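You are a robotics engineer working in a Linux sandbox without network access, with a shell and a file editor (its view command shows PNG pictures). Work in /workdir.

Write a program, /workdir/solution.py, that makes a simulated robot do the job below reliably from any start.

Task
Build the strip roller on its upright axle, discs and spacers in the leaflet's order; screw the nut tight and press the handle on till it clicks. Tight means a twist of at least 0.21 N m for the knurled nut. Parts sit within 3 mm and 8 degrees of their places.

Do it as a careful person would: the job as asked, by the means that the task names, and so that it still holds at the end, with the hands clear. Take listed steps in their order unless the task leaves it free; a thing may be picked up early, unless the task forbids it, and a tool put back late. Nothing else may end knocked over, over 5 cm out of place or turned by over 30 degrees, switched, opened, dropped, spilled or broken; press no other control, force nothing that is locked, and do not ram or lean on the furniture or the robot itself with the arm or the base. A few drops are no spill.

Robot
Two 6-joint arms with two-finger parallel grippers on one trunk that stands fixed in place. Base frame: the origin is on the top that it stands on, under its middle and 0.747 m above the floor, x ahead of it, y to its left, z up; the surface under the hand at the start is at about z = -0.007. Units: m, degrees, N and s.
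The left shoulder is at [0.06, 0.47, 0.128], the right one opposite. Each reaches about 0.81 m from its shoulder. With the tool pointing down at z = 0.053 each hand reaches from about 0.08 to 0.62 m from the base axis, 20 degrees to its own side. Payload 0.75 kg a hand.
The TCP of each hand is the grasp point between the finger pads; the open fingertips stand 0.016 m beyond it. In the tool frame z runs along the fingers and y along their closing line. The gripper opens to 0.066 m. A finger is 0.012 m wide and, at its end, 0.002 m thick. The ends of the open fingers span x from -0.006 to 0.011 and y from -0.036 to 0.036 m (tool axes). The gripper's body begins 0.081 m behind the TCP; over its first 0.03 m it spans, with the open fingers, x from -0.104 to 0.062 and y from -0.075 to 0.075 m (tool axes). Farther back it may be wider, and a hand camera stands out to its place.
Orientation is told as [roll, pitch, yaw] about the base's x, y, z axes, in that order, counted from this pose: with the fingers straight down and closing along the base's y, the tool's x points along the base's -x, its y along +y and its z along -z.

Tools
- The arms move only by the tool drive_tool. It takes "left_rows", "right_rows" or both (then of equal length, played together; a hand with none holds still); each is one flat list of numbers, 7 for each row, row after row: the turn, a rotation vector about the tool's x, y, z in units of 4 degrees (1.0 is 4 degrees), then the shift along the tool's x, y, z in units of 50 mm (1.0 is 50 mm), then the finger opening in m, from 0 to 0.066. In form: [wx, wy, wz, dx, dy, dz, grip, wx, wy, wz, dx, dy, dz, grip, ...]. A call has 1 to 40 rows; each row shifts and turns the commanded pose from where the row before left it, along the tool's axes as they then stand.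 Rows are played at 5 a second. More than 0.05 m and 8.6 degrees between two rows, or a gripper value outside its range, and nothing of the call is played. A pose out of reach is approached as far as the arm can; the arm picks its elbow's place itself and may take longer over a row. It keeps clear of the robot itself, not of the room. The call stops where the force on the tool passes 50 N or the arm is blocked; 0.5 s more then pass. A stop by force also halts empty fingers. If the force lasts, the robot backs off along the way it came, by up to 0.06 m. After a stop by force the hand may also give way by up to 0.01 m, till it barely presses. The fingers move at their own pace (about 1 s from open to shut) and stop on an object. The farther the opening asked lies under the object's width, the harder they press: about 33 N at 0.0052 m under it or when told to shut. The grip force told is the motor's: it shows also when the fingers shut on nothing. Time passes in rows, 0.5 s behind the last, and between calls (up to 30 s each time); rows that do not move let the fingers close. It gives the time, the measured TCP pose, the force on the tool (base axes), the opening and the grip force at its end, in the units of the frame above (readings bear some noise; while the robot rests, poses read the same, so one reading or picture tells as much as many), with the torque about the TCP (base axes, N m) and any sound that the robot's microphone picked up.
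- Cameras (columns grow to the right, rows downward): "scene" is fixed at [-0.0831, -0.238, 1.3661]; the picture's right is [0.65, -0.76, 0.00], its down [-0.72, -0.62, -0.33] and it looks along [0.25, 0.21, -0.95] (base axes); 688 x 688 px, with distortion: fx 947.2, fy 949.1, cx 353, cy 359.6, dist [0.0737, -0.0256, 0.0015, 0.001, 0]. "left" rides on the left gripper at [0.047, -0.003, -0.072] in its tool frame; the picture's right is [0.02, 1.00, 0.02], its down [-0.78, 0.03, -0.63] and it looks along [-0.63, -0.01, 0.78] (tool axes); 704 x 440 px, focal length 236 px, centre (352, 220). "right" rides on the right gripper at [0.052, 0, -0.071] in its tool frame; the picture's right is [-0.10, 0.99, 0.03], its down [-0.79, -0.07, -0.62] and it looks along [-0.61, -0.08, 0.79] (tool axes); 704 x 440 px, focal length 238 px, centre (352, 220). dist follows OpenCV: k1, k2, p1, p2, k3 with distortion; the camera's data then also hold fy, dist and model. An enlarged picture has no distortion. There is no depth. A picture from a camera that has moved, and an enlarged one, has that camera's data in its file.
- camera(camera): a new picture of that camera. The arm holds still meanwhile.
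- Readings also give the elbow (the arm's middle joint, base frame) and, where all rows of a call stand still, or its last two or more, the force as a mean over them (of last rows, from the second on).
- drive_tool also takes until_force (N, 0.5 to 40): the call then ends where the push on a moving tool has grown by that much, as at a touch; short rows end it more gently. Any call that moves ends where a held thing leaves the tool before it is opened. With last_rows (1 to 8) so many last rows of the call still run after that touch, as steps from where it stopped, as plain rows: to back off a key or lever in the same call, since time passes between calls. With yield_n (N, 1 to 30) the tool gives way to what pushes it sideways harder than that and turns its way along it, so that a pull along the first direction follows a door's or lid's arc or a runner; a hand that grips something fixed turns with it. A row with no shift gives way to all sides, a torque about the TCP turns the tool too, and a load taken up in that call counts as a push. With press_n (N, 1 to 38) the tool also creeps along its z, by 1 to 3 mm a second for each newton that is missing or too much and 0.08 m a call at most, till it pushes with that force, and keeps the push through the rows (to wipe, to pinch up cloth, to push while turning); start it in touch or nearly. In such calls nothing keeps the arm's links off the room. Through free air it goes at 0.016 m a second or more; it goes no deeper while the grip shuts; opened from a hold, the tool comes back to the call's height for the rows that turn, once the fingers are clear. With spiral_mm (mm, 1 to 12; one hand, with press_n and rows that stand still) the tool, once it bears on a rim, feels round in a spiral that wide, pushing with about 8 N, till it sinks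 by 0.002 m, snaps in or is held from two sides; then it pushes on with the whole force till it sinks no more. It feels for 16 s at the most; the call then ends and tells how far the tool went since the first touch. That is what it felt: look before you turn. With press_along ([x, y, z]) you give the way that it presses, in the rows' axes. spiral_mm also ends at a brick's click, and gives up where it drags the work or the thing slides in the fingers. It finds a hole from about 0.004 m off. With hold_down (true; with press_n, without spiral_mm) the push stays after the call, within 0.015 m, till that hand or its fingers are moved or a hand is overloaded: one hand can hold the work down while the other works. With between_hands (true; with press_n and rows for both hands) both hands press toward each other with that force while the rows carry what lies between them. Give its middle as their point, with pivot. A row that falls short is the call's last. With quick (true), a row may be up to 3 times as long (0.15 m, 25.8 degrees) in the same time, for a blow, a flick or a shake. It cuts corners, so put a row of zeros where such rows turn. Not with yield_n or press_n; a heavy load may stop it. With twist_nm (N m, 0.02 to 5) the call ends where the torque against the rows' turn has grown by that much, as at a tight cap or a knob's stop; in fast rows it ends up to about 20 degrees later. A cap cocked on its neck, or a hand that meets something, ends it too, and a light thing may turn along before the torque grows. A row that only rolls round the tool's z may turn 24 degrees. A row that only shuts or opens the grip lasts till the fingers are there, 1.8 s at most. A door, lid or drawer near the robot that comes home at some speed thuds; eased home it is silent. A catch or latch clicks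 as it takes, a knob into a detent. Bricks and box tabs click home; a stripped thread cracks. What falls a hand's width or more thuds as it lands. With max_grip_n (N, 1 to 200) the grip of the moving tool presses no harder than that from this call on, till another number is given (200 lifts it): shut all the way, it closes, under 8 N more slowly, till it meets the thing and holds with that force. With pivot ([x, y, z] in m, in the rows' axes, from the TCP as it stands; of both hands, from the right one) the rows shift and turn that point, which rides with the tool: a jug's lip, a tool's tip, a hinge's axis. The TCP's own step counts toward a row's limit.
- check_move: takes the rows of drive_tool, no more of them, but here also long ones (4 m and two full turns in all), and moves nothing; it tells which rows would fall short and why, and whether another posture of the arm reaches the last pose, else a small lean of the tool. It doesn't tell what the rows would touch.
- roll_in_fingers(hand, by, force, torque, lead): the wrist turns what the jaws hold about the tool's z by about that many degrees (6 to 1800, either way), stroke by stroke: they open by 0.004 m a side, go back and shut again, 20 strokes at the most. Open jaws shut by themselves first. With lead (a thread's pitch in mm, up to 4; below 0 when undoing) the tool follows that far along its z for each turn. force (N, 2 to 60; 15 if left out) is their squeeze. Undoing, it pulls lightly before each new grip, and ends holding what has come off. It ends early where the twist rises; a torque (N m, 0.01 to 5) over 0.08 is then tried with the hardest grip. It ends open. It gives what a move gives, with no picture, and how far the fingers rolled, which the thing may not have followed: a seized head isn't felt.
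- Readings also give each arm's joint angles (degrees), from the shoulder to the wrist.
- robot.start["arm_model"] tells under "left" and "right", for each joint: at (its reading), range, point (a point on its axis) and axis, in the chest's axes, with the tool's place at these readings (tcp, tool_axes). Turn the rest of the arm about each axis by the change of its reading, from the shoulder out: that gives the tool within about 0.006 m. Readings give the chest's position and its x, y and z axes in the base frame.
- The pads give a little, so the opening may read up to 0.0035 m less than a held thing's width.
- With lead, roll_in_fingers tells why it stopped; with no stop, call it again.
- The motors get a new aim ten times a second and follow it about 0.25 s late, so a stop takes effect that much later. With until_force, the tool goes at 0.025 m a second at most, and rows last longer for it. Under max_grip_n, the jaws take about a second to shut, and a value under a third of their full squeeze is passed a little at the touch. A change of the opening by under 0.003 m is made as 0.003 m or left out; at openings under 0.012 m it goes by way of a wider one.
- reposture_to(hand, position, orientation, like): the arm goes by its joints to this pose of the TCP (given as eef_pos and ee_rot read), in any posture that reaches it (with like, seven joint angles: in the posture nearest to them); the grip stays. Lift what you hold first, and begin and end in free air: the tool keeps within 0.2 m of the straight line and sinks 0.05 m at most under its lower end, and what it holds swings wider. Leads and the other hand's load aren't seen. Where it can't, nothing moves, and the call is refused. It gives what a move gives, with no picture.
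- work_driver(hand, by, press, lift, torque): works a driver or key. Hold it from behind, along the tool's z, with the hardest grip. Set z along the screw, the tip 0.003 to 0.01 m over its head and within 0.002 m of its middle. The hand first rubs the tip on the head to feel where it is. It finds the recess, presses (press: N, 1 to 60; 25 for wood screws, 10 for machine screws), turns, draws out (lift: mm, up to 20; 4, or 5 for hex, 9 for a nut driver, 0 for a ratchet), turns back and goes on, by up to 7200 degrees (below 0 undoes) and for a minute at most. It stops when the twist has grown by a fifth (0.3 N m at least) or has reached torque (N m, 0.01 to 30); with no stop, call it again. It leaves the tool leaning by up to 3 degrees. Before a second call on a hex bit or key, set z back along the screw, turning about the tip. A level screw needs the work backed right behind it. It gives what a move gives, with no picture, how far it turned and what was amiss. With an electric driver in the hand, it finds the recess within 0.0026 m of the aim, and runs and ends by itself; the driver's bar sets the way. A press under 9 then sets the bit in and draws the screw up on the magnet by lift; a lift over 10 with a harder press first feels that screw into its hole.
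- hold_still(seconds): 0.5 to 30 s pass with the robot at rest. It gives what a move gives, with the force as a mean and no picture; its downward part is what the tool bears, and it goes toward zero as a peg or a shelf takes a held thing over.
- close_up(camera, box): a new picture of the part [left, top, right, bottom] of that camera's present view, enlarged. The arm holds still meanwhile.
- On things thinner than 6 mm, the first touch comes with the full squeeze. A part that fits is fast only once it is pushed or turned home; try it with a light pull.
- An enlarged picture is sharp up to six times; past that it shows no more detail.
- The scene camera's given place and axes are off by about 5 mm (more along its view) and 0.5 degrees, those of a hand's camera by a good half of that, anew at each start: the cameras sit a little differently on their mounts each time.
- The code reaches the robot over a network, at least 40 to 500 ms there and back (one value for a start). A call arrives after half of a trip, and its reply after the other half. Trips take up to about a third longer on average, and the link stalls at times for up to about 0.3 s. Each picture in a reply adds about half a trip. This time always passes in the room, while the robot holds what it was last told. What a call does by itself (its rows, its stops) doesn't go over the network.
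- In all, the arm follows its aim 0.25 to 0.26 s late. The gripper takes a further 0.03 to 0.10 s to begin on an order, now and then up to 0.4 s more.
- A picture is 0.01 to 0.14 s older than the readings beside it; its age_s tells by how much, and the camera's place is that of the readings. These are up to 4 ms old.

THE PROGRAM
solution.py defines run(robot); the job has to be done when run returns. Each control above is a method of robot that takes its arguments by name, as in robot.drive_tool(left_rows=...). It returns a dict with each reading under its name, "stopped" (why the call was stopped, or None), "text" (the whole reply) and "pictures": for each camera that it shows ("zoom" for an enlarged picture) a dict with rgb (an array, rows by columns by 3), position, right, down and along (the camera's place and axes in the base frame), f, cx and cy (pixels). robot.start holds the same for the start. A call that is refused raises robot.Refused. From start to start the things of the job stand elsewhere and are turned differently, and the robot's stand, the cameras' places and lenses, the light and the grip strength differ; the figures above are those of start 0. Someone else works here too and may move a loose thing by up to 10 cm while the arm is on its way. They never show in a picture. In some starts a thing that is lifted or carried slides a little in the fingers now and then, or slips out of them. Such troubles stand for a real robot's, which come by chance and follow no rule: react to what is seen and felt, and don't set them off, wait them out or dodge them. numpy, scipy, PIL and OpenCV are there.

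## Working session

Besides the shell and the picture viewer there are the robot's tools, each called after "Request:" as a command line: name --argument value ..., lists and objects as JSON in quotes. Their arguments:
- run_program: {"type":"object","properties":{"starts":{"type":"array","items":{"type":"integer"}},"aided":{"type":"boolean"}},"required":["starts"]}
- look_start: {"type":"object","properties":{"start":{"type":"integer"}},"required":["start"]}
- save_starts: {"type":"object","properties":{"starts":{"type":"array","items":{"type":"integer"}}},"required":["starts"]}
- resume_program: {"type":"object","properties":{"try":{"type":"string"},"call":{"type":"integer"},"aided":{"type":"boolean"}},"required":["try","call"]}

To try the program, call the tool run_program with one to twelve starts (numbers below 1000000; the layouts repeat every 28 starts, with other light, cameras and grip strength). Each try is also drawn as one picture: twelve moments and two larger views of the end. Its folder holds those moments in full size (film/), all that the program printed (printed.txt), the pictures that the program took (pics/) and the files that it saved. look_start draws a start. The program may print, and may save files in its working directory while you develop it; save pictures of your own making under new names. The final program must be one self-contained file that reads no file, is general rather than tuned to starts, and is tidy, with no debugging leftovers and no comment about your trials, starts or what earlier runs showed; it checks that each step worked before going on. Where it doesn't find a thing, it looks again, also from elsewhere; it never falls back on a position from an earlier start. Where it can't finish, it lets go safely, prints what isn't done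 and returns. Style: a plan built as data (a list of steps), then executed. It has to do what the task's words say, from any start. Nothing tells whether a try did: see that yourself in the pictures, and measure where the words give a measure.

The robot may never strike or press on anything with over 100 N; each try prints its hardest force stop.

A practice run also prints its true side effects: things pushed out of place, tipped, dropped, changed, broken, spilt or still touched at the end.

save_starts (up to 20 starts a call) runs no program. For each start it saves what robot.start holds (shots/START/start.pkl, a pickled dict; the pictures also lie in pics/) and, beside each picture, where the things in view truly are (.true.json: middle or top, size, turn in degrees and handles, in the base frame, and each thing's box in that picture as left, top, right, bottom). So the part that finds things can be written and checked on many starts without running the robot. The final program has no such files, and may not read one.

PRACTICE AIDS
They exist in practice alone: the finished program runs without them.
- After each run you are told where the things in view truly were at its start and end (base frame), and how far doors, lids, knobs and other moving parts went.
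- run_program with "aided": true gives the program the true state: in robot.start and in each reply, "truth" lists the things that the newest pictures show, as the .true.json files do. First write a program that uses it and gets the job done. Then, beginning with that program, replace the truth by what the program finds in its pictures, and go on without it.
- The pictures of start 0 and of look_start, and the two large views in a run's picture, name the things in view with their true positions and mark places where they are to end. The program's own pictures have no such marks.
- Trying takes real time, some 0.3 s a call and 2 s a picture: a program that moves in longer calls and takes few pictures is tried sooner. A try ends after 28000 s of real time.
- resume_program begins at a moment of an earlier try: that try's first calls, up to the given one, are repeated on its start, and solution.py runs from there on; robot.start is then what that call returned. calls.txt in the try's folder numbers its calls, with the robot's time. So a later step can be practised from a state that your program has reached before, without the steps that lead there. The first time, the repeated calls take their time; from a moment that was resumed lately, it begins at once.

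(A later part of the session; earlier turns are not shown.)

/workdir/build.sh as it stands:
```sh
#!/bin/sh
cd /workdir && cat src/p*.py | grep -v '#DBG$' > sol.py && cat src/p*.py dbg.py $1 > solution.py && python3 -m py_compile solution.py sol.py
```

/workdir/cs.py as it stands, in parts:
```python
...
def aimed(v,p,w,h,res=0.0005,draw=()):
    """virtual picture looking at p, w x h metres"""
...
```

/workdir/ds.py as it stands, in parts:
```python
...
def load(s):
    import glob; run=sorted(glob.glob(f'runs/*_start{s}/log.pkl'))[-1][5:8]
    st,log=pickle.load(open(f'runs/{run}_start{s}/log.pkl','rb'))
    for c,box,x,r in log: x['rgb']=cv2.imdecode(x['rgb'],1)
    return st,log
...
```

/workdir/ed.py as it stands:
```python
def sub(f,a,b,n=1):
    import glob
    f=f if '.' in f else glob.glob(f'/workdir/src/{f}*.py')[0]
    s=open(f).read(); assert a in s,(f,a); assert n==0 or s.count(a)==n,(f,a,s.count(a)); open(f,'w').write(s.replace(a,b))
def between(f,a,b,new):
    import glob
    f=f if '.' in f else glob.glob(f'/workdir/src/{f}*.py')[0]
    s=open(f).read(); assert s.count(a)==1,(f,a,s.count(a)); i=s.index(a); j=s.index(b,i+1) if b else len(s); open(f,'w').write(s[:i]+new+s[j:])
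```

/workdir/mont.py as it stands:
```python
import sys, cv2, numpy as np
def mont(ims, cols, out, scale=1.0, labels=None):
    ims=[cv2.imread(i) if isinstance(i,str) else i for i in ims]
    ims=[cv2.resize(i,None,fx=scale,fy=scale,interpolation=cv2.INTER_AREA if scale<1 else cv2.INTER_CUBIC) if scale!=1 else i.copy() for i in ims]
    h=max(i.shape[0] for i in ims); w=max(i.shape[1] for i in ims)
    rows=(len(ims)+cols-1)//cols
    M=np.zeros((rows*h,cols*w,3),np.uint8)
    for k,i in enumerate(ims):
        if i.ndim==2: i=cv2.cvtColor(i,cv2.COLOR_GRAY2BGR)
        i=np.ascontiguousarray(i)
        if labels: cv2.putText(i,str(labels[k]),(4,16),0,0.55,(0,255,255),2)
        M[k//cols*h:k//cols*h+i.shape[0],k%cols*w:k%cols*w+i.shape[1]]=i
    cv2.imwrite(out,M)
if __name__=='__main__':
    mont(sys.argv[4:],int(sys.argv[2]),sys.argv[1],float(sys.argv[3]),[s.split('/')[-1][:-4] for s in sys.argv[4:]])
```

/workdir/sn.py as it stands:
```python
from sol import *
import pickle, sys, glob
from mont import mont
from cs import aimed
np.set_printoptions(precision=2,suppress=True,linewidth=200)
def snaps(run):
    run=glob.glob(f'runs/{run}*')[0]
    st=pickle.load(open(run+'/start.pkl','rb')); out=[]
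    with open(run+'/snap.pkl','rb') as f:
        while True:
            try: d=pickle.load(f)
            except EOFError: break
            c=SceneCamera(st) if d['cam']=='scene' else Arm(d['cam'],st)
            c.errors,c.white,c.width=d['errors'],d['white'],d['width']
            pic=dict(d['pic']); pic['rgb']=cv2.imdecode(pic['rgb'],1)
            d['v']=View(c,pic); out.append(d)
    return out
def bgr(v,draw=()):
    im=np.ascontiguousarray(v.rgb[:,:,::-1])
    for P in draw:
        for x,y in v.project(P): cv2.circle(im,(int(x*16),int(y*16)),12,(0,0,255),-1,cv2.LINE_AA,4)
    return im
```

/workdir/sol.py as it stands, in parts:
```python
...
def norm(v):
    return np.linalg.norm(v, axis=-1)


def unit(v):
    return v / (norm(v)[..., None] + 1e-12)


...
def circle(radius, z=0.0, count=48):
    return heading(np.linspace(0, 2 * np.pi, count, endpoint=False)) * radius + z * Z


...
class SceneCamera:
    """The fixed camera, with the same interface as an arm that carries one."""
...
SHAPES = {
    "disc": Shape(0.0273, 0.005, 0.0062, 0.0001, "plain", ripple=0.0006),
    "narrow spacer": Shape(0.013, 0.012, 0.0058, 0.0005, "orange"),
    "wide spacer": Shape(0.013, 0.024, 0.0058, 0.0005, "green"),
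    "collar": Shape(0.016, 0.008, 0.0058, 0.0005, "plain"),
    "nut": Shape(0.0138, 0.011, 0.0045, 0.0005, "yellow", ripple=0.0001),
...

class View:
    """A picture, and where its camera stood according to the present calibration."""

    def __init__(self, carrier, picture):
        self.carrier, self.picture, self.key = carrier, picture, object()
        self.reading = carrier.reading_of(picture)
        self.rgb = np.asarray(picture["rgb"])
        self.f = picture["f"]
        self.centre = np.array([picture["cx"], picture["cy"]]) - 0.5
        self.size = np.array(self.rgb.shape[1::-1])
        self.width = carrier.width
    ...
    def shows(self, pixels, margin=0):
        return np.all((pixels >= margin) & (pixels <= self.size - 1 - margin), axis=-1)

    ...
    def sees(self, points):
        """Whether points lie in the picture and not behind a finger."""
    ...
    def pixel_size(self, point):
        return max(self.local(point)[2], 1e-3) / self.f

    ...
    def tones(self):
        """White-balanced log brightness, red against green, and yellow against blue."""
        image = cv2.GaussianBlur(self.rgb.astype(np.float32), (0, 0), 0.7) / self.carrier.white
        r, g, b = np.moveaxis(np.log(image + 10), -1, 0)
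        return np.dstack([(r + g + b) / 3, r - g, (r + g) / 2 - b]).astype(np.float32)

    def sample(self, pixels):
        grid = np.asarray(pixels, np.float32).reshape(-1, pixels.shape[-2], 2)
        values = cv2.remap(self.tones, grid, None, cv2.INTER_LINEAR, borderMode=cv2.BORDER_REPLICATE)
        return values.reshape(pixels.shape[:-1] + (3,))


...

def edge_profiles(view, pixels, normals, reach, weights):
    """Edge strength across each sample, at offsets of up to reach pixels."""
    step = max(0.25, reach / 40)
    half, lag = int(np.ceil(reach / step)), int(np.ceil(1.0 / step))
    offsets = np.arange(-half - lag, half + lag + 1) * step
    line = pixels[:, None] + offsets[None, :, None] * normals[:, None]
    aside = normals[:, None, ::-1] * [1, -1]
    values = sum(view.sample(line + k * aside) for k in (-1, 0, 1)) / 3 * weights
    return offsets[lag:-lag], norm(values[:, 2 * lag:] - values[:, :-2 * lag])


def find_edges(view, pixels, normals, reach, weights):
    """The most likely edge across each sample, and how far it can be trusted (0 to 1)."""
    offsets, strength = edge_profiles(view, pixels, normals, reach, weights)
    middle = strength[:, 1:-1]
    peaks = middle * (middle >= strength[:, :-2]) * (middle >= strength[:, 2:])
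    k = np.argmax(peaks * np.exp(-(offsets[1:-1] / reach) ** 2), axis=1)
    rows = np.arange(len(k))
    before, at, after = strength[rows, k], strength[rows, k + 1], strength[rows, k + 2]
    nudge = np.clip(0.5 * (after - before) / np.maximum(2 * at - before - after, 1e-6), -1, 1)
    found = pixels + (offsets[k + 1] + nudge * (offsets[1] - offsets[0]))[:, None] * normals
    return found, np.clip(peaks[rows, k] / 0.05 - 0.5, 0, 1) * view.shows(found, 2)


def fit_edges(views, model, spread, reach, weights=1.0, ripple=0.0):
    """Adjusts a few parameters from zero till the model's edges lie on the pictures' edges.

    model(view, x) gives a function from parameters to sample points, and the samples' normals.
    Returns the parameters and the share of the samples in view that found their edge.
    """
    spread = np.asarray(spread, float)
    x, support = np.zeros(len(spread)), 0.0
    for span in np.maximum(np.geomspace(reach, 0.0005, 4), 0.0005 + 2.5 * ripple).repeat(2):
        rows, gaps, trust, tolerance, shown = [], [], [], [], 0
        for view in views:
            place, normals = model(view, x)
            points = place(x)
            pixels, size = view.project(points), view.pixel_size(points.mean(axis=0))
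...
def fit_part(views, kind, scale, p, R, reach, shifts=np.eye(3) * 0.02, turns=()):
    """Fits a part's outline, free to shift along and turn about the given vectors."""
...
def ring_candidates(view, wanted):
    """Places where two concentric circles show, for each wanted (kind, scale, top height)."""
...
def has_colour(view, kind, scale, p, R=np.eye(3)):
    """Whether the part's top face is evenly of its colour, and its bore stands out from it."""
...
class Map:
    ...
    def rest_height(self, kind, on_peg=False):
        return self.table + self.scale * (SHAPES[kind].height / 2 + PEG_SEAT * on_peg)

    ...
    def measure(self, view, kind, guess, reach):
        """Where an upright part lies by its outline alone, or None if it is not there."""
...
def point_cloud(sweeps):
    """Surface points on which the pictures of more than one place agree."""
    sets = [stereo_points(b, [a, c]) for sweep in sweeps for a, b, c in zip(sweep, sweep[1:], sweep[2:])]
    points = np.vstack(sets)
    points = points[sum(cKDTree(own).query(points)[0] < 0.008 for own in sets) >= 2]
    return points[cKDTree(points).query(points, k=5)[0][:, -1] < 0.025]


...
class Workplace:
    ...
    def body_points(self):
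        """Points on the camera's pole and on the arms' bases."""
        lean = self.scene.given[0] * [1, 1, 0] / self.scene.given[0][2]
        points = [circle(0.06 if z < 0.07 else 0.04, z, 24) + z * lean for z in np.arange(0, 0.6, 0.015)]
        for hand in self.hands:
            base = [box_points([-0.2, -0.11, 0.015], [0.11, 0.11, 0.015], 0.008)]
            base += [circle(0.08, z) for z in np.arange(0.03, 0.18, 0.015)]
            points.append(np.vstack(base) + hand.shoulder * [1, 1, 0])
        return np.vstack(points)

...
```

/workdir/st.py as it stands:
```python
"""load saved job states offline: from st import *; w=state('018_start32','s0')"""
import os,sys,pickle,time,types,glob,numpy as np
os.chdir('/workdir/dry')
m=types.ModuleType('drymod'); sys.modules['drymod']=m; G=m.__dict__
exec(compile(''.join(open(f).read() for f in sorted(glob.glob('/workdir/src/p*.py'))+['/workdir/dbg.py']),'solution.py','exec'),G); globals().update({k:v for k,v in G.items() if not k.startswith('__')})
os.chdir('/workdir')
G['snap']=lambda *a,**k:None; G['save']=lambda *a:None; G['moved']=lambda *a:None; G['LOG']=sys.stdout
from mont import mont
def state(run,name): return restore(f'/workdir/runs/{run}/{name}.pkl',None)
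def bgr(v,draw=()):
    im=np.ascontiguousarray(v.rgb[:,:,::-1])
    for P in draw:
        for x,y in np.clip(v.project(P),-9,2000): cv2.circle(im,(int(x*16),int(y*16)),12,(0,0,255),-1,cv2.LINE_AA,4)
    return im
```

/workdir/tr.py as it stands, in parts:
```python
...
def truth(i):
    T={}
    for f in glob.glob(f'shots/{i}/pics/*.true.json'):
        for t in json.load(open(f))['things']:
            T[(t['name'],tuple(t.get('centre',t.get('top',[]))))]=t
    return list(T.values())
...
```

View /workdir/v/a.png

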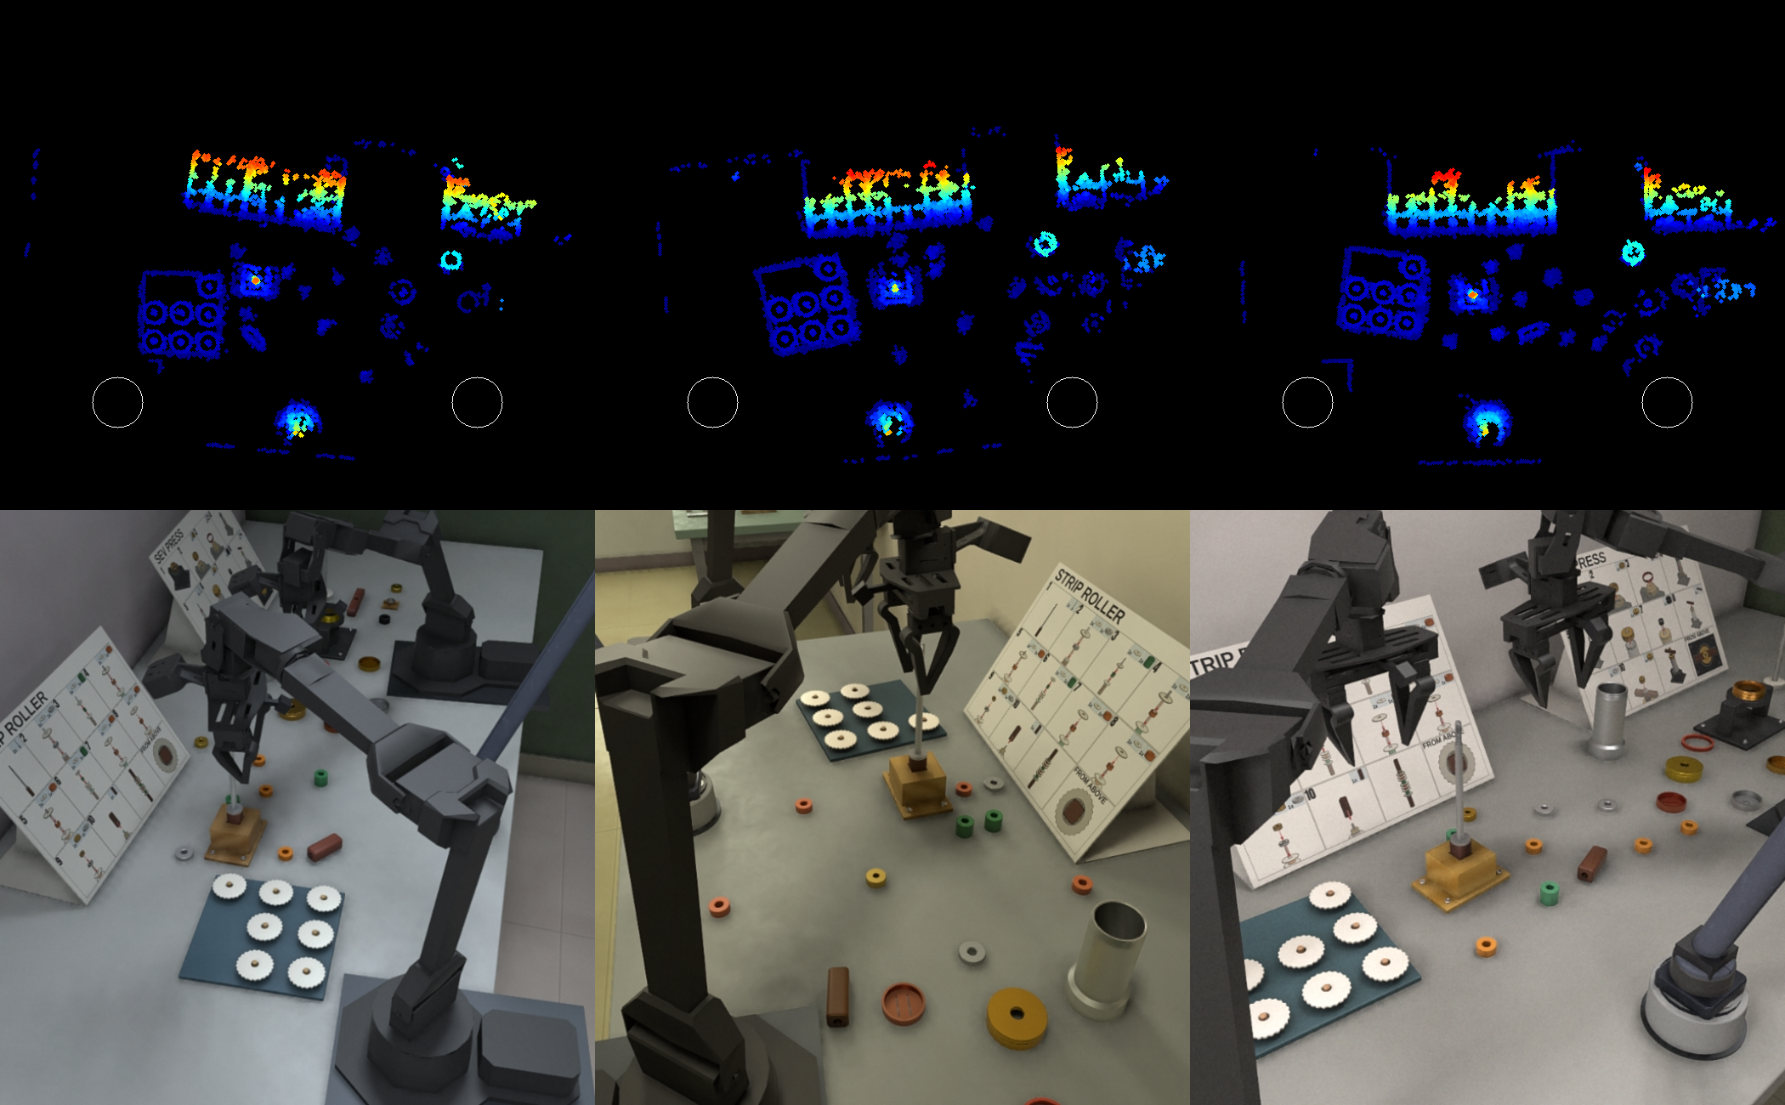

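```bash
cd /workdir && export OMP_NUM_THREADS=1 OPENBLAS_NUM_THREADS=1; cat > t26.py <<'E'
from st import *
ims=[];L=[]
for run,tg in (('018_start32',[('wide spacer',(0.40,0.035)),('nut',(0.475,-0.10))]),('018_start31',[('wide spacer',(0.43,0.0)),('nut',(0.455,-0.05))])):
    w=state(run,'s0'); V=w.views; print(w.scene.given[0]*1e3)
    cloud=point_cloud([V[9:17],V[17:25],V[28:36],V[36:44]])
    for z in np.arange(0.03,0.4,0.04):
        c=cloud[(norm(cloud[:,:2])<0.13)&(abs(cloud[:,2]-z)<0.02)]
        if len(c): print(round(z,2),len(c),c.min(0)[:2]*1e3,c.max(0)[:2]*1e3)
    from tr import truth
    T=truth(int(run[-2:])%28); 
    print(T[0] if isinstance(T,list) else list(T.items())[0])
    break
import json
for i in range(28):
    print(i,np.array(json.load(open(glob.glob(f'shots/{i}/pics/*scene.json')[0]))['position'])*1e3,end='; ')
E
python3 t26.py; cat tr.py; cat cs.py | tail -15
```

```text
[ 110.2 1089.4  945. ]
0.03 113 [-21.8 -62. ] [50.9 48.5]
0.07 108 [-35.5 -40.8] [44.9 40.6]
0.11 48 [-22.7 -30.5] [28.  20.3]
0.15 24 [-13.3 -20. ] [5.4 8.2]
0.19 6 [-28.5 -11.2] [-17.9   7.8]
{'name': 'end collar', 'centre': [0.455, 0.16, -0.002], 'size': [0.03, 0.03, 0.008], 'yaw': -134.0, 'tilt': 0, 'foot_top_z': [-0.006, 0.001], 'box': [303, 194, 319, 209]}
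0 [ -83.1 -238.  1366.1]; 1 [-468.2 -830.2  940.4]; 2 [-162.4 -548.5  904.2]; 3 [-267.5 -461.3  665.8]; 4 [-125.3 1482.1 1011.9]; 5 [-273.7  437.8  690.1]; 6 [  43.8  -50.5 1032.8]; 7 [-361.5 -894.5 1404. ]; 8 [ 108.   104.4 1071.4]; 9 [-575.1  635.   871.2]; 10 [-294.6  827.4 1045.1]; 11 [ 147.6 -772.   645.2]; 12 [-346.1 -516.1  757.4]; 13 [-187.9 -367.5 1008.8]; 14 [-219.   504.5  755.5]; 15 [-498.2  654.9 1495.1]; 16 [-308.1 -473.7  659.7]; 17 [-203.7 -524.7  929.1]; 18 [-181.3   33.8 1343.6]; 19 [-215.  -765.7 1120.3]; 20 [-251.4 -869.2  978.5]; 21 [  66.7 -292.4 1021.7]; 22 [-103.7  113.2 1402.7]; 23 [-280.1 -422.2  817.8]; 24 [-298.4 -474.5 1156.8]; 25 [-506.6 -618.2 1062.6]; 26 [ -96.6  109.7 1395.4]; 27 [  49.8 -385.3 1316.3]; import json,glob,collections,pickle,numpy as np
def truth(i):
    T={}
    for f in glob.glob(f'shots/{i}/pics/*.true.json'):
        for t in json.load(open(f))['things']:
            T[(t['name'],tuple(t.get('centre',t.get('top',[]))))]=t
    return list(T.values())
if __name__=='__main__':
    A=collections.defaultdict(list)
    for i in range(28):
        T=truth(i)
        s=pickle.load(open(f'shots/{i}/start.pkl','rb'))
        print(i,dict(collections.Counter(t['name'][:6] for t in T)), s['pictures']['scene']['position'].round(2), round(s['pictures']['scene']['f']))
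        for t in T: A[t['name']].append(t)
    for n,L in A.items():
        c=np.array([t['centre'] for t in L]); z=np.array([t['size'] for t in L])
        print(n,len(L),c.min(0),c.max(0),z.min(0),z.max(0),set(t['tilt'] for t in L), set(k for t in L for k in t))
        for x,y in zip((q@r+w/2)/res,(h/2-q@u)/res): cv2.circle(im,(int(x*16),int(y*16)),10,(0,0,255),-1,cv2.LINE_AA,4)
    return im
def stand0(V,table):
    G=np.dstack(np.meshgrid(np.arange(0,0.7,0.002),np.arange(-0.3,0.5,0.002),table+0.008,indexing='ij'))
    num=0;den=0.5
    for v in sum(V.values(),[]):
        px=v.project(G); t=v.sample(px); ok=v.shows(px)&(t[...,0]>np.percentile(v.tones[...,0],80)-0.9)
        num=num+ok*colour_mask(t,'orange'); den=den+ok
    W=(num/den).astype(np.float32)**2
    i,j=np.mgrid[-45:46,-45:46]*0.002; best=[]
    for a in np.arange(-20,20,1)*DEG:
        d=np.maximum(abs(i*np.cos(a)+j*np.sin(a))-0.04,abs(j*np.cos(a)-i*np.sin(a))-0.062)
        k=np.clip(-d/0.002,-1,1)*(abs(d)<0.008)
        S=cv2.filter2D(W,-1,k/abs(k).sum()*2); m=np.unravel_index(S.argmax(),S.shape); best.append((S[m],a,G[m]))
    return max(best,key=lambda b:b[0])
```

```bash
cd /workdir && export OMP_NUM_THREADS=1 OPENBLAS_NUM_THREADS=1; cat > t26.py <<'E'
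from st import *
ims=[]
for i in (0,4,7,9,15,19,21,27):
    s=pickle.load(open(f'shots/{i}/start.pkl','rb')); v=View(SceneCamera(s),s['pictures']['scene'])
    ims.append(bgr(v,[np.outer(np.arange(0,1,0.01),[-0.1,0,1])]))
mont(ims,4,'v/a.png',0.6)
E
python3 t26.py
```

```text
(no output)
```

View /workdir/v/a.png

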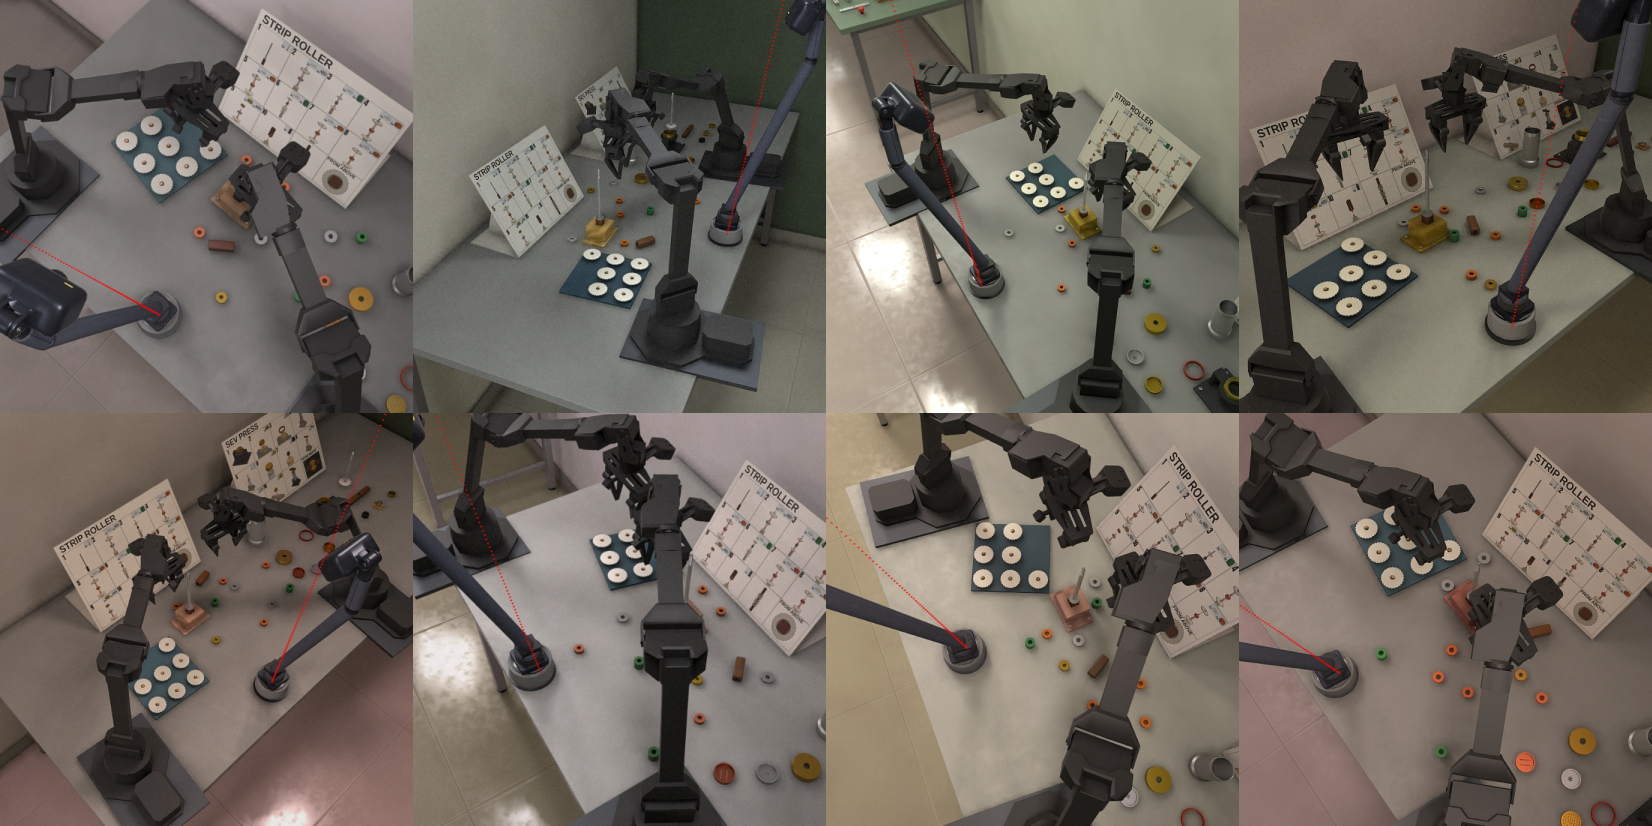

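```bash
cd /workdir && export OMP_NUM_THREADS=1 OPENBLAS_NUM_THREADS=1; python3 - <<'E'
from ed import *
sub('p6','''        """Points on the camera's pole and on the arms' bases."""
        lean = self.scene.given[0] * [1, 1, 0] / self.scene.given[0][2]
        points = [circle(0.06 if z < 0.07 else 0.04, z, 24) + z * lean for z in np.arange(0, 0.6, 0.015)]''','''        """Points on the robot's trunk, which leans backward, and on the arms' bases."""
        points = [circle(0.06 if z < 0.07 else 0.04, z, 24) - 0.15 * z * X for z in np.arange(0, 0.6, 0.015)]''')
E
cat > t26.py <<'E'
from st import *
from tr import truth
from cs import aimed
ims=[];L=[]
for run in ('018_start32','018_start31'):
    w=state(run,'s0'); V=w.views; M=w.map
    for t in truth(int(run[-2:])%28):
        c=np.array(t['centre'])
        if min(norm((p.p-c)[:2]) for p in M.parts)>0.02 and ('nut' in t['name'] or 'spacer' in t['name']):
            kind='nut' if 'nut' in t['name'] else 'wide spacer'; print(run,t['name'],c); c[2]=M.rest_height(kind)
            for i,v in enumerate(V):
                if v.sees(c) and unit(v.c-c)[2]>0.4:
                    cand=[x for x in ring_candidates(v,[(kind,M.scale,M.rest_height(kind)+SHAPES[kind].height/2)]) if norm(x[2]-c)<0.015]
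                    if cand:
                        g=cand[0][2]; print(' ',i,round(cand[0][3],2),has_colour(v,kind,M.scale,g),M.measure(v,kind,g,0.002) is not None,round(v.pixel_size(c)*1e3,2),end=';')
                    ims.append(cv2.resize(aimed(v,c,0.06,0.06),(110,110))); L.append(str(i))
            print()
mont(ims,14,'v/a.png',1,L)
E
python3 t26.py
```

```text
018_start32 wide spacer [0.4  0.03 0.01]
  9 0.58 False False 1.81;  12 0.83 True False 2.41;  13 0.6 False False 2.43;  14 0.85 True False 2.34;  16 0.79 True False 1.94;  17 0.87 True False 1.84;  18 0.87 True False 2.09;  19 0.83 True False 2.31;  20 0.85 True False 2.29;  21 0.84 True False 2.24;  25 0.46 False False 2.33;  26 0.83 True False 2.21;  29 0.8 True False 1.72;  32 0.72 True False 2.37;  33 0.74 True False 2.39;  36 0.82 True False 1.94;  37 0.8 True False 2.17;  38 0.73 True False 2.26;  39 0.73 True False 2.22;  40 0.75 True False 2.01;  41 0.79 True False 1.74;  44 0.68 False False 2.4;  45 0.85 True False 1.78;
018_start32 knurled nut [ 0.5  -0.14 -0.  ]
  9 0.78 False False 2.04;  10 0.75 False False 2.46;  13 0.76 True False 2.94;  14 0.76 True False 2.84;  17 0.79 True False 2.52;  19 0.7 False False 3.08;  20 0.75 False False 3.05;  21 0.45 False False 2.96;  22 0.77 True False 2.63;  23 0.72 True False 2.18;  25 0.67 False False 2.92;  27 0.73 True False 2.22;  28 0.84 True False 1.76;  30 0.81 True False 2.19;  31 0.8 True False 2.26;  32 0.78 False False 2.24;  34 0.79 True False 1.91;  35 0.85 True False 1.68;  37 0.83 True False 1.7;  38 0.83 True False 1.93;  39 0.78 True False 2.05;  40 0.81 True False 2.03;  41 0.82 True False 1.93;  42 0.85 True False 1.65;  43 0.89 True False 1.36;  44 0.83 True False 1.77;  45 0.71 True False 2.27;  46 0.84 True False 1.84;
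018_start31 wide spacer [ 0.41 -0.01  0.01]
  4 0.46 False False 0.47;  10 0.85 True True 1.84;  13 0.77 True False 2.34;  14 0.77 True False 2.38;  18 0.73 True False 2.32;  19 0.78 True False 2.38;  20 0.77 True False 2.36;  21 0.81 True False 2.18;  22 0.84 True False 1.93;  23 0.85 True True 1.53;  25 0.79 True False 2.42;  26 0.44 False False 1.97;  27 0.85 True True 1.67;  29 0.86 True True 1.73;  32 0.81 True False 2.12;  33 0.83 True True 2.09;  35 0.86 True True 1.88;  36 0.86 True True 1.83;  37 0.86 True True 2.0;  38 0.83 True False 2.12;  39 0.8 True False 2.08;  40 0.82 True True 1.99;  41 0.85 True True 1.75;  42 0.87 True True 1.46;  44 0.81 False True 2.11;  45 0.85 True True 1.8;  46 0.85 True True 1.56;
018_start31 knurled nut [ 0.46 -0.07  0.  ]
  4 0.69 True False 0.49;  10 0.78 True False 1.96;  13 0.75 True False 2.51;  14 0.73 True False 2.56;  17 0.82 False False 2.38;  19 0.8 False False 2.66;  20 0.75 False False 2.63;  21 0.79 True False 2.43;  22 0.85 True False 2.15;  23 0.8 True False 1.7;  25 0.75 False False 2.61;  26 0.8 True False 2.09;  27 0.82 True False 1.77;  28 0.88 True False 1.59;  29 0.86 True False 1.82;  31 0.82 True False 2.05;  32 0.77 True False 2.11;  33 0.84 True False 2.06;  34 0.76 False False 1.96;  35 0.82 True False 1.79;  36 0.84 True False 1.66;  37 0.83 True False 1.88;  38 0.82 True False 2.04;  39 0.81 True False 2.06;  40 0.84 True False 2.02;  41 0.87 True False 1.84;  42 0.87 True False 1.6;  45 0.83 True False 1.99;  46 0.85 True False 1.68;
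```

View /workdir/v/a.png

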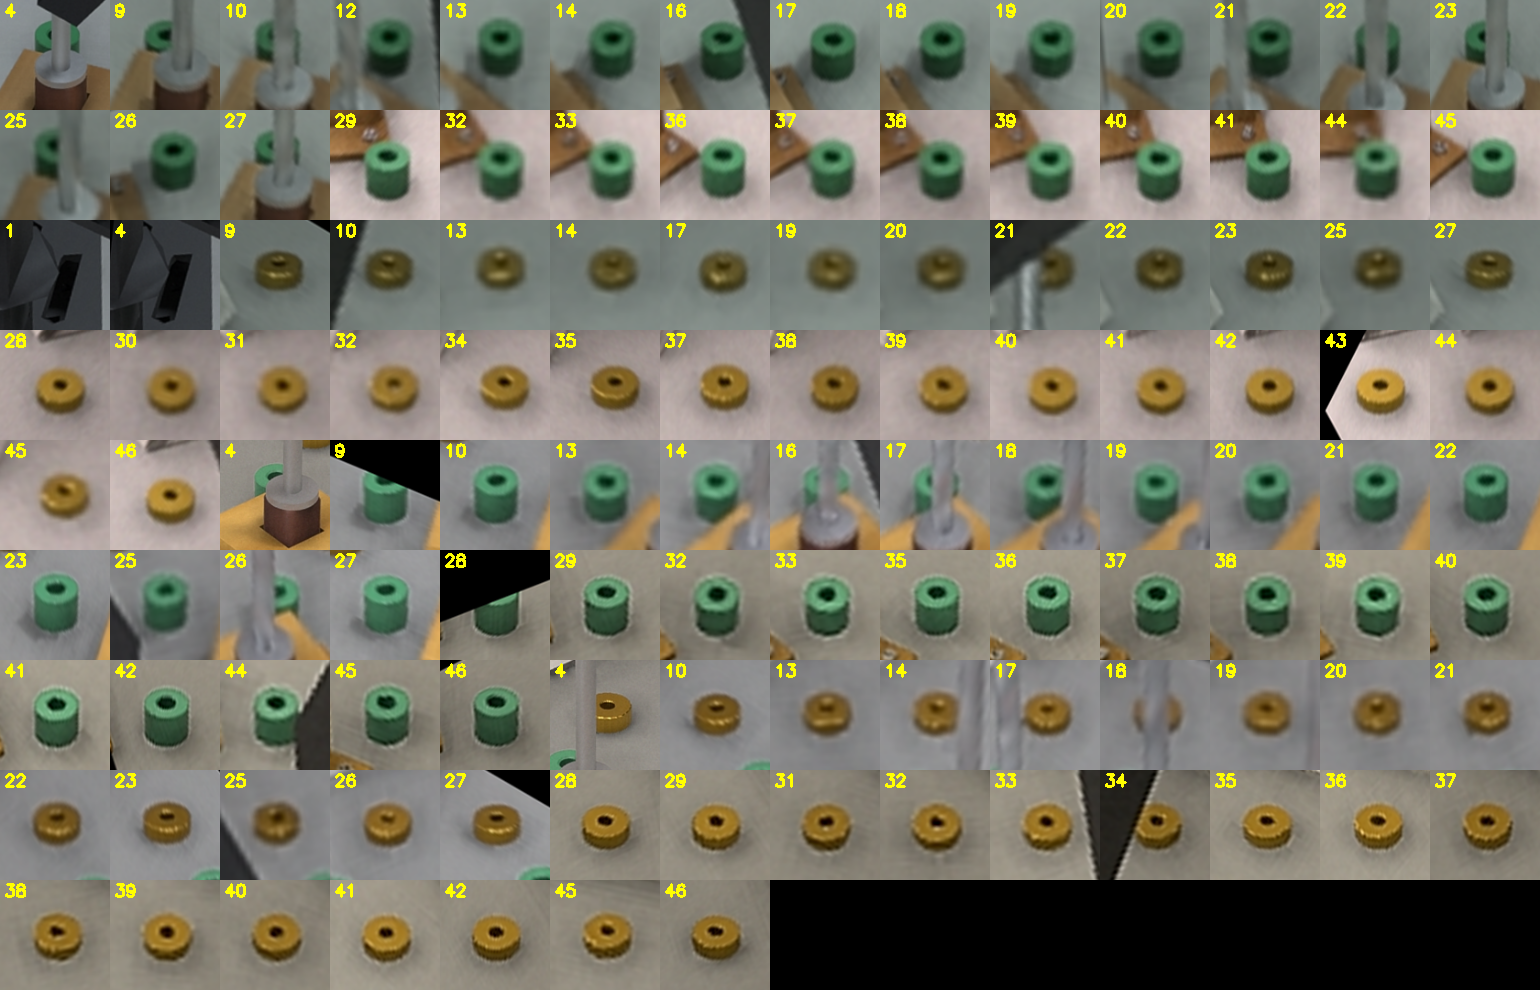

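```bash
cd /workdir && export OMP_NUM_THREADS=1 OPENBLAS_NUM_THREADS=1; cat > t26.py <<'E'
from st import *
from tr import truth
np.set_printoptions(precision=2)
for run in ('018_start32','018_start31'):
    w=state(run,'s0'); V=w.views; M=w.map; print(M.scale,M.scale_doubt)
    for t in truth(int(run[-2:])%28):
        c=np.array(t['centre'])
        if min(norm((p.p-c)[:2]) for p in M.parts)>0.02 and ('nut' in t['name'] or 'spacer' in t['name']):
            kind='nut' if 'nut' in t['name'] else 'wide spacer'; print(run,t['name'],c,t['size']); c[2]=M.rest_height(kind)
            for i,view in list(enumerate(V))[35:44]:
                    cand=[x for x in ring_candidates(view,[(kind,M.scale,M.rest_height(kind)+SHAPES[kind].height/2)]) if norm(x[2]-c)<0.015]
                    for _,_,guess,sc in cand:
                        reach=0.002; ray=unit(guess - view.c); side = unit(np.cross(ray, Z + 1e-3 * X))
                        depth = norm(guess - view.c) * M.scale_doubt + reach
                        p, _, support = fit_part([view], kind, M.scale, guess, np.eye(3), reach, [2 * reach * side, 2 * reach * np.cross(ray, side), depth * ray])
                        print(i,(guess-c)*1e3,(p-guess)@ray*1e3//1,round(support,2),has_colour(view,kind,M.scale,p),M.measure(view,kind,guess,reach) is not None,view.sees(guess))
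E
python3 t26.py; diff <(sed -n '/def measure/,/def record/p;/def discover/,/def adjust/p' src_ctx3/p3*.py) <(sed -n '/def measure/,/def record/p;/def discover/,/def adjust/p' src/p3*.py)
```

```text
0.9306278850789123 0.04
018_start32 wide spacer [0.4  0.03 0.01] [0.025, 0.025, 0.023]
35 [-1.46 -7.4   0.83] 39.0 0.76 False False True
36 [-1.05 -6.05  0.83] 65.0 0.92 True False True
37 [-0.65 -5.55  0.83] 72.0 0.92 True False True
38 [-0.52 -6.36  0.83] 72.0 0.9 True False True
39 [-0.55 -6.07  0.83] 62.0 0.74 True False True
40 [ 0.14 -5.74  0.83] 53.0 0.97 True False True
41 [ 0.01 -6.1   0.83] 42.0 1.0 True False True
018_start32 knurled nut [ 0.5  -0.14 -0.  ] [0.026, 0.026, 0.01]
35 [-2.38 -6.15  0.38] 73.0 1.0 True False True
37 [-1.34 -5.18  0.38] 65.0 1.0 True False True
38 [-1.75 -5.41  0.38] 75.0 1.0 True False True
39 [-0.23 -5.87  0.38] 73.0 1.0 True False True
40 [-0.75 -5.33  0.38] 68.0 1.0 True False True
41 [-0.51 -4.99  0.38] 68.0 1.0 True False True
42 [-1.3  -5.63  0.38] 61.0 1.0 True False True
43 [-0.42 -6.28  0.38] 50.0 0.95 True False True
0.9231933419319163 0.04
018_start31 wide spacer [ 0.41 -0.01  0.01] [0.024, 0.024, 0.022]
35 [-0.99 -1.73  0.92] 32.0 1.0 True True True
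36 [-0.44 -1.68  0.92] 30.0 1.0 True True True
37 [-0.85 -1.94  0.92] 34.0 1.0 True True True
38 [-0.44 -2.05  0.92] 43.0 1.0 True False True
39 [-0.15 -2.67  0.92] 37.0 1.0 True False True
40 [-0.65 -2.73  0.92] 33.0 1.0 True True True
41 [-0.27 -3.22  0.92] 28.0 1.0 True True True
42 [ 0.04 -3.59  0.92] 22.0 1.0 True True True
018_start31 knurled nut [ 0.46 -0.07  0.  ] [0.026, 0.026, 0.01]
35 [-2.29 -1.17  0.42] 56.0 1.0 True False True
36 [-1.72 -2.15  0.42] 52.0 1.0 True False True
37 [-0.81 -1.24  0.42] 51.0 1.0 True False True
38 [-0.92 -1.66  0.42] 52.0 1.0 True False True
39 [-1.09 -2.24  0.42] 48.0 1.0 True False True
40 [-0.56 -2.    0.42] 50.0 1.0 True False True
41 [-1.05 -2.88  0.42] 54.0 1.0 True False True
42 [-0.93 -2.76  0.42] 50.0 1.0 True False True
```

```bash
cd /workdir && export OMP_NUM_THREADS=1 OPENBLAS_NUM_THREADS=1; cat > t27.py <<'E'
from st import *
np.set_printoptions(precision=3)
import collections
for run in ('018_start32','018_start31','018_start35','018_start28'):
    w=state(run,'s0'); V=w.views; M=w.map; A=collections.defaultdict(list)
    for view in V[::2]:
        for part in M.parts:
            guess=part.p; kind=part.kind
            if kind=='handle' or not view.sees(guess) or view.pixel_size(guess)>0.0026: continue
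            reach=0.002; ray=unit(guess - view.c); side = unit(np.cross(ray, Z + 1e-3 * X))
            p, _, support = fit_part([view], kind, M.scale, guess, np.eye(3), reach, [2 * reach * side, 2 * reach * np.cross(ray, side), 0.1*norm(guess-view.c) * ray])
            if support>0.72: A[view.carrier.name=='scene',kind].append(M.scale*norm(guess-view.c)/norm(p-view.c))
    print(run,round(M.scale,3))
    for s in (0,1): print('   ',[(k[1][:4],len(a),round(float(np.median(a)),3),round(float(np.std(a)),3)) for k,a in sorted(A.items()) if k[0]==s])
E
python3 t27.py
python3 - <<'E'
from ed import *
between('p2','def edge_profiles','def fit_edges','''def find_edges(view, pixels, normals, reach, weights):
    """The most likely edge within reach pixels across each sample, and how far it can be trusted (0 to 1)."""
    step = max(0.25, reach / 40)
    half, lag = int(np.ceil(reach / step)), int(np.ceil(1.0 / step))
    offsets = np.arange(-half - lag, half + lag + 1) * step
    line = pixels[:, None] + offsets[None, :, None] * normals[:, None]
    tones = sum(view.sample(line + k * normals[:, None, ::-1] * [1, -1]) for k in (-1, 0, 1)) / 3
    rows, offsets = np.arange(len(pixels)), offsets[lag + 1:-lag - 1]

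    def peak(values, preference):
        strength = norm((values[:, 2 * lag:] - values[:, :-2 * lag]) * weights)
        before, at, after = strength[:, :-2], strength[:, 1:-1], strength[:, 2:]
        peaks = at * (at >= before) * (at >= after)
        k = np.argmax(peaks * preference, axis=1)
        nudge = np.clip(0.5 * (after - before) / np.maximum(2 * at - before - after, 1e-6), -1, 1)
        return k, offsets[k] + step * nudge[rows, k], peaks[rows, k]

    k, offset, strength = peak(tones, np.exp(-(offsets / reach) ** 2))
    # On a log scale a blurred edge seems shifted to its dark side, so it is placed on a linear one.
    linear = np.exp((tones - tones[rows, k + lag + 1, None]) @ np.linalg.inv(TONES)) @ TONES
    offset = peak(linear, 1 / (1 + ((offsets - offset[:, None]) / (2 * lag * step)) ** 4))[1]
    found = pixels + offset[:, None] * normals
    return found, np.clip(strength / 0.05 - 0.5, 0, 1) * view.shows(found, 2)


''')
sub('p2','''        r, g, b = np.moveaxis(np.log(image + 10), -1, 0)
        return np.dstack([(r + g + b) / 3, r - g, (r + g) / 2 - b]).astype(np.float32)
''','''        return np.log(image + 10).astype(np.float32) @ TONES
''')
sub('p2','''

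class View:''','''TONES = np.array([[1 / 3, 1, 0.5], [1 / 3, -1, 0.5], [1 / 3, 0, -1]], np.float32)


class View:''')
E
sed -n '/^FINGER_WEDGE/,/^class View/p' src/p2*.py; python3 t27.py
```

```text
018_start32 0.931
    [('coll', 13, 0.942, 0.028), ('disc', 42, 0.95, 0.01), ('narr', 40, 0.833, 0.048), ('wide', 13, 0.864, 0.033)]
    [('disc', 3, 0.925, 0.0), ('narr', 3, 0.906, 0.004), ('wide', 1, 0.915, 0.0)]
018_start31 0.923
    [('coll', 21, 0.905, 0.036), ('disc', 69, 0.939, 0.019), ('narr', 40, 0.888, 0.05), ('wide', 13, 0.878, 0.018)]
    [('coll', 1, 0.912, 0.0), ('disc', 6, 0.915, 0.007), ('narr', 1, 0.917, 0.0), ('wide', 1, 0.921, 0.0)]
018_start35 0.924
    [('coll', 18, 0.918, 0.043), ('disc', 67, 0.928, 0.019), ('narr', 41, 0.878, 0.039), ('nut', 14, 0.84, 0.034), ('wide', 23, 0.881, 0.027)]
    [('coll', 2, 0.92, 0.003), ('disc', 7, 0.92, 0.002), ('narr', 3, 0.921, 0.001), ('wide', 2, 0.919, 0.003)]
018_start28 1.007
    [('coll', 23, 1.003, 0.041), ('disc', 49, 1.008, 0.012), ('narr', 41, 0.952, 0.031), ('nut', 9, 0.96, 0.032), ('wide', 19, 0.958, 0.017)]
    [('coll', 2, 0.994, 0.012), ('disc', 7, 0.998, 0.004), ('narr', 3, 0.998, 0.002)]
FINGER_WEDGE = np.array([[-0.003, -0.001, 0.017], [0.009, -0.001, 0.017], [-0.003, 0.004, 0.017],
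                         [0.009, 0.004, 0.017], [-0.024, -0.002, -0.066], [0.032, -0.001, -0.066],
                         [-0.024, 0.04, -0.066], [0.024, 0.025, -0.05]])
TONES = np.array([[1 / 3, 1, 0.5], [1 / 3, -1, 0.5], [1 / 3, 0, -1]], np.float32)


class View:
018_start32 0.931
    [('coll', 13, 0.952, 0.028), ('disc', 42, 0.933, 0.013), ('narr', 40, 0.898, 0.019), ('wide', 13, 0.909, 0.009)]
    [('disc', 3, 0.916, 0.0), ('narr', 3, 0.932, 0.001), ('wide', 1, 0.934, 0.0)]
018_start31 0.923
    [('coll', 21, 0.909, 0.039), ('disc', 69, 0.918, 0.023), ('narr', 40, 0.905, 0.025), ('wide', 13, 0.908, 0.011)]
    [('coll', 1, 0.911, 0.0), ('disc', 6, 0.908, 0.007), ('narr', 1, 0.925, 0.0), ('wide', 1, 0.927, 0.0)]
018_start35 0.924
    [('coll', 18, 0.921, 0.042), ('disc', 67, 0.911, 0.024), ('narr', 41, 0.906, 0.019), ('nut', 14, 0.907, 0.018), ('wide', 23, 0.915, 0.013)]
    [('coll', 1, 0.922, 0.0), ('disc', 7, 0.904, 0.003), ('narr', 3, 0.928, 0.001), ('wide', 2, 0.928, 0.002)]
018_start28 1.007
    [('coll', 23, 1.003, 0.041), ('disc', 49, 0.992, 0.019), ('narr', 41, 0.995, 0.015), ('nut', 9, 0.996, 0.007), ('wide', 19, 0.998, 0.005)]
    [('coll', 1, 0.977, 0.0), ('disc', 7, 0.983, 0.005), ('narr', 3, 1.012, 0.001)]
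```

```bash
cd /workdir && export OMP_NUM_THREADS=1 OPENBLAS_NUM_THREADS=1; ./build.sh; cat > t28.py <<'E'
from sn import *
import collections
for run in sorted(glob.glob('runs/01[34]_*')):
  A=collections.defaultdict(list)
  for d in snaps(run[5:]):
    if d['tag']!='place': continue
    view=d['v']; guess=d['p']; kind=d['kind']
    reach=0.002; ray=unit(guess - view.c); side = unit(np.cross(ray, Z + 1e-3 * X))
    p, _, support = fit_part([view], kind, d['scale'], guess, d['R'], reach, [2 * reach * side, 2 * reach * np.cross(ray, side), 0.1*norm(guess-view.c) * ray])
    if support>0.72: A[norm(guess-view.c)>0.12,kind].append(d['scale']*norm(guess-view.c)/norm(p-view.c)); sc=d['scale']
  if A:
    print(run,round(sc,3))
    for s in (0,1): print('   ',[(k[1][:4],len(a),round(float(np.median(a)),3),round(float(np.std(a)),3)) for k,a in sorted(A.items()) if k[0]==s])
E
python3 t28.py; ls runs | tail -30 | tr '\n' ' '; cat shots/4/pics/000_scene.true.json | head -c 1500
```

```text
008_start33 008_start36 008_start40 008_start41 008_start45 008_start55 009_start31 009_start34 009_start35 009_start37 009_start52 009_start53 010_start34 011_start33 011_start35 011_start52 012_start33 012_start35 013_start33 013_start35 014_start35 015_start35 016_start35 017_start35 018_start28 018_start31 018_start32 018_start33 018_start35 018_start52 {"time_s": 0.0, "things": [{"name": "end collar", "centre": [0.455, 0.16, -0.002], "size": [0.03, 0.03, 0.008], "yaw": -134.0, "tilt": 0, "foot_top_z": [-0.006, 0.001], "box": [257, 392, 274, 405]}, {"name": "fluted disc", "centre": [0.214, 0.237, 0.013], "size": [0.052, 0.052, 0.005], "yaw": -91.0, "tilt": 0, "foot_top_z": [0.011, 0.016], "box": [362, 430, 393, 450]}, {"name": "wide spacer", "centre": [0.402, 0.032, 0.005], "size": [0.025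, 0.025, 0.023], "yaw": -156.0, "tilt": 0, "foot_top_z": [-0.006, 0.016], "box": [314, 356, 321, 364]}, {"name": "fluted disc", "centre": [0.216, 0.309, 0.013], "size": [0.052, 0.052, 0.005], "yaw": -114.0, "tilt": 0, "foot_top_z": [0.011, 0.016], "box": [349, 454, 381, 476]}, {"name": "narrow spacer", "centre": [0.353, -0.015, -0.001], "size": [0.025, 0.025, 0.011], "yaw": -168.0, "tilt": 0, "foot_top_z": [-0.006, 0.005], "box": [339, 353, 352, 364]}, {"name": "fluted disc", "centre": [0.218, 0.38, 0.013], "size": [0.052, 0.052, 0.005], "yaw": -87.0, "tilt": 0, "foot_top_z": [0.011, 0.016], "box": [334, 480, 367, 503]}, {"name": "narrow spacer", "centre": [0.291, 0.137, -0.001], "size": [0.025, 0.025, 0.011], "yaw": 50.0, "tilt": 0, "foot_top_z": [-0.006, 0.005], "box": [346, 400, 359, 412]}, {"name": "fluted disc", "centre": [0.288, 0.237, 0.013], "size": [0.052, 0.052, 0.005], "yaw": 75.0, "tilt": 0, "foot_top_z": [0.011, 0.016], "box": [322, 422, 353, 442]}, {"name": "wide spacer", "centre": [0.261, -0.06, 0.005], "size": [0.025, 0.025, Traceback (most recent call last):
  File "/workdir/t28.py", line 5, in <module>
    for d in snaps(run[5:]):
             ~~~~~^^^^^^^^^
  File "/workdir/sn.py", line 9, in snaps
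    with open(run+'/snap.pkl','rb') as f:
         ~~~~^^^^^^^^^^^^^^^^^^^^^^
FileNotFoundError: [Errno 2] No such file or directory: 'runs/013_start33/snap.pkl'
```

```bash
cd /workdir && export OMP_NUM_THREADS=1 OPENBLAS_NUM_THREADS=1; sed -i "s#glob.glob('runs/01\[34\]_\*')#glob.glob('runs/01[34]_start35')#" t28.py; python3 t28.py; df -h /workdir | tail -1; du -sh runs; free -g | head -2
```

```text
runs/013_start35 0.917
    [('coll', 1, 0.92, 0.0), ('disc', 3, 0.889, 0.005), ('narr', 2, 0.917, 0.001), ('wide', 1, 0.92, 0.0)]
    [('coll', 1, 0.924, 0.0), ('disc', 3, 0.926, 0.008), ('narr', 2, 0.933, 0.0), ('wide', 1, 0.933, 0.0)]
runs/014_start35 0.917
    [('coll', 1, 0.922, 0.0), ('disc', 4, 0.882, 0.005), ('narr', 2, 0.92, 0.001), ('nut', 1, 0.927, 0.0), ('wide', 1, 0.92, 0.0)]
    [('coll', 1, 0.932, 0.0), ('disc', 4, 0.901, 0.006), ('narr', 2, 0.932, 0.0), ('nut', 1, 0.934, 0.0), ('wide', 1, 0.932, 0.0)]
/dev/vda        252G  4.0G   78G   5% /
2.3G	runs
               total        used        free      shared  buff/cache   available
Mem:               3           0           3           0           0           3
```

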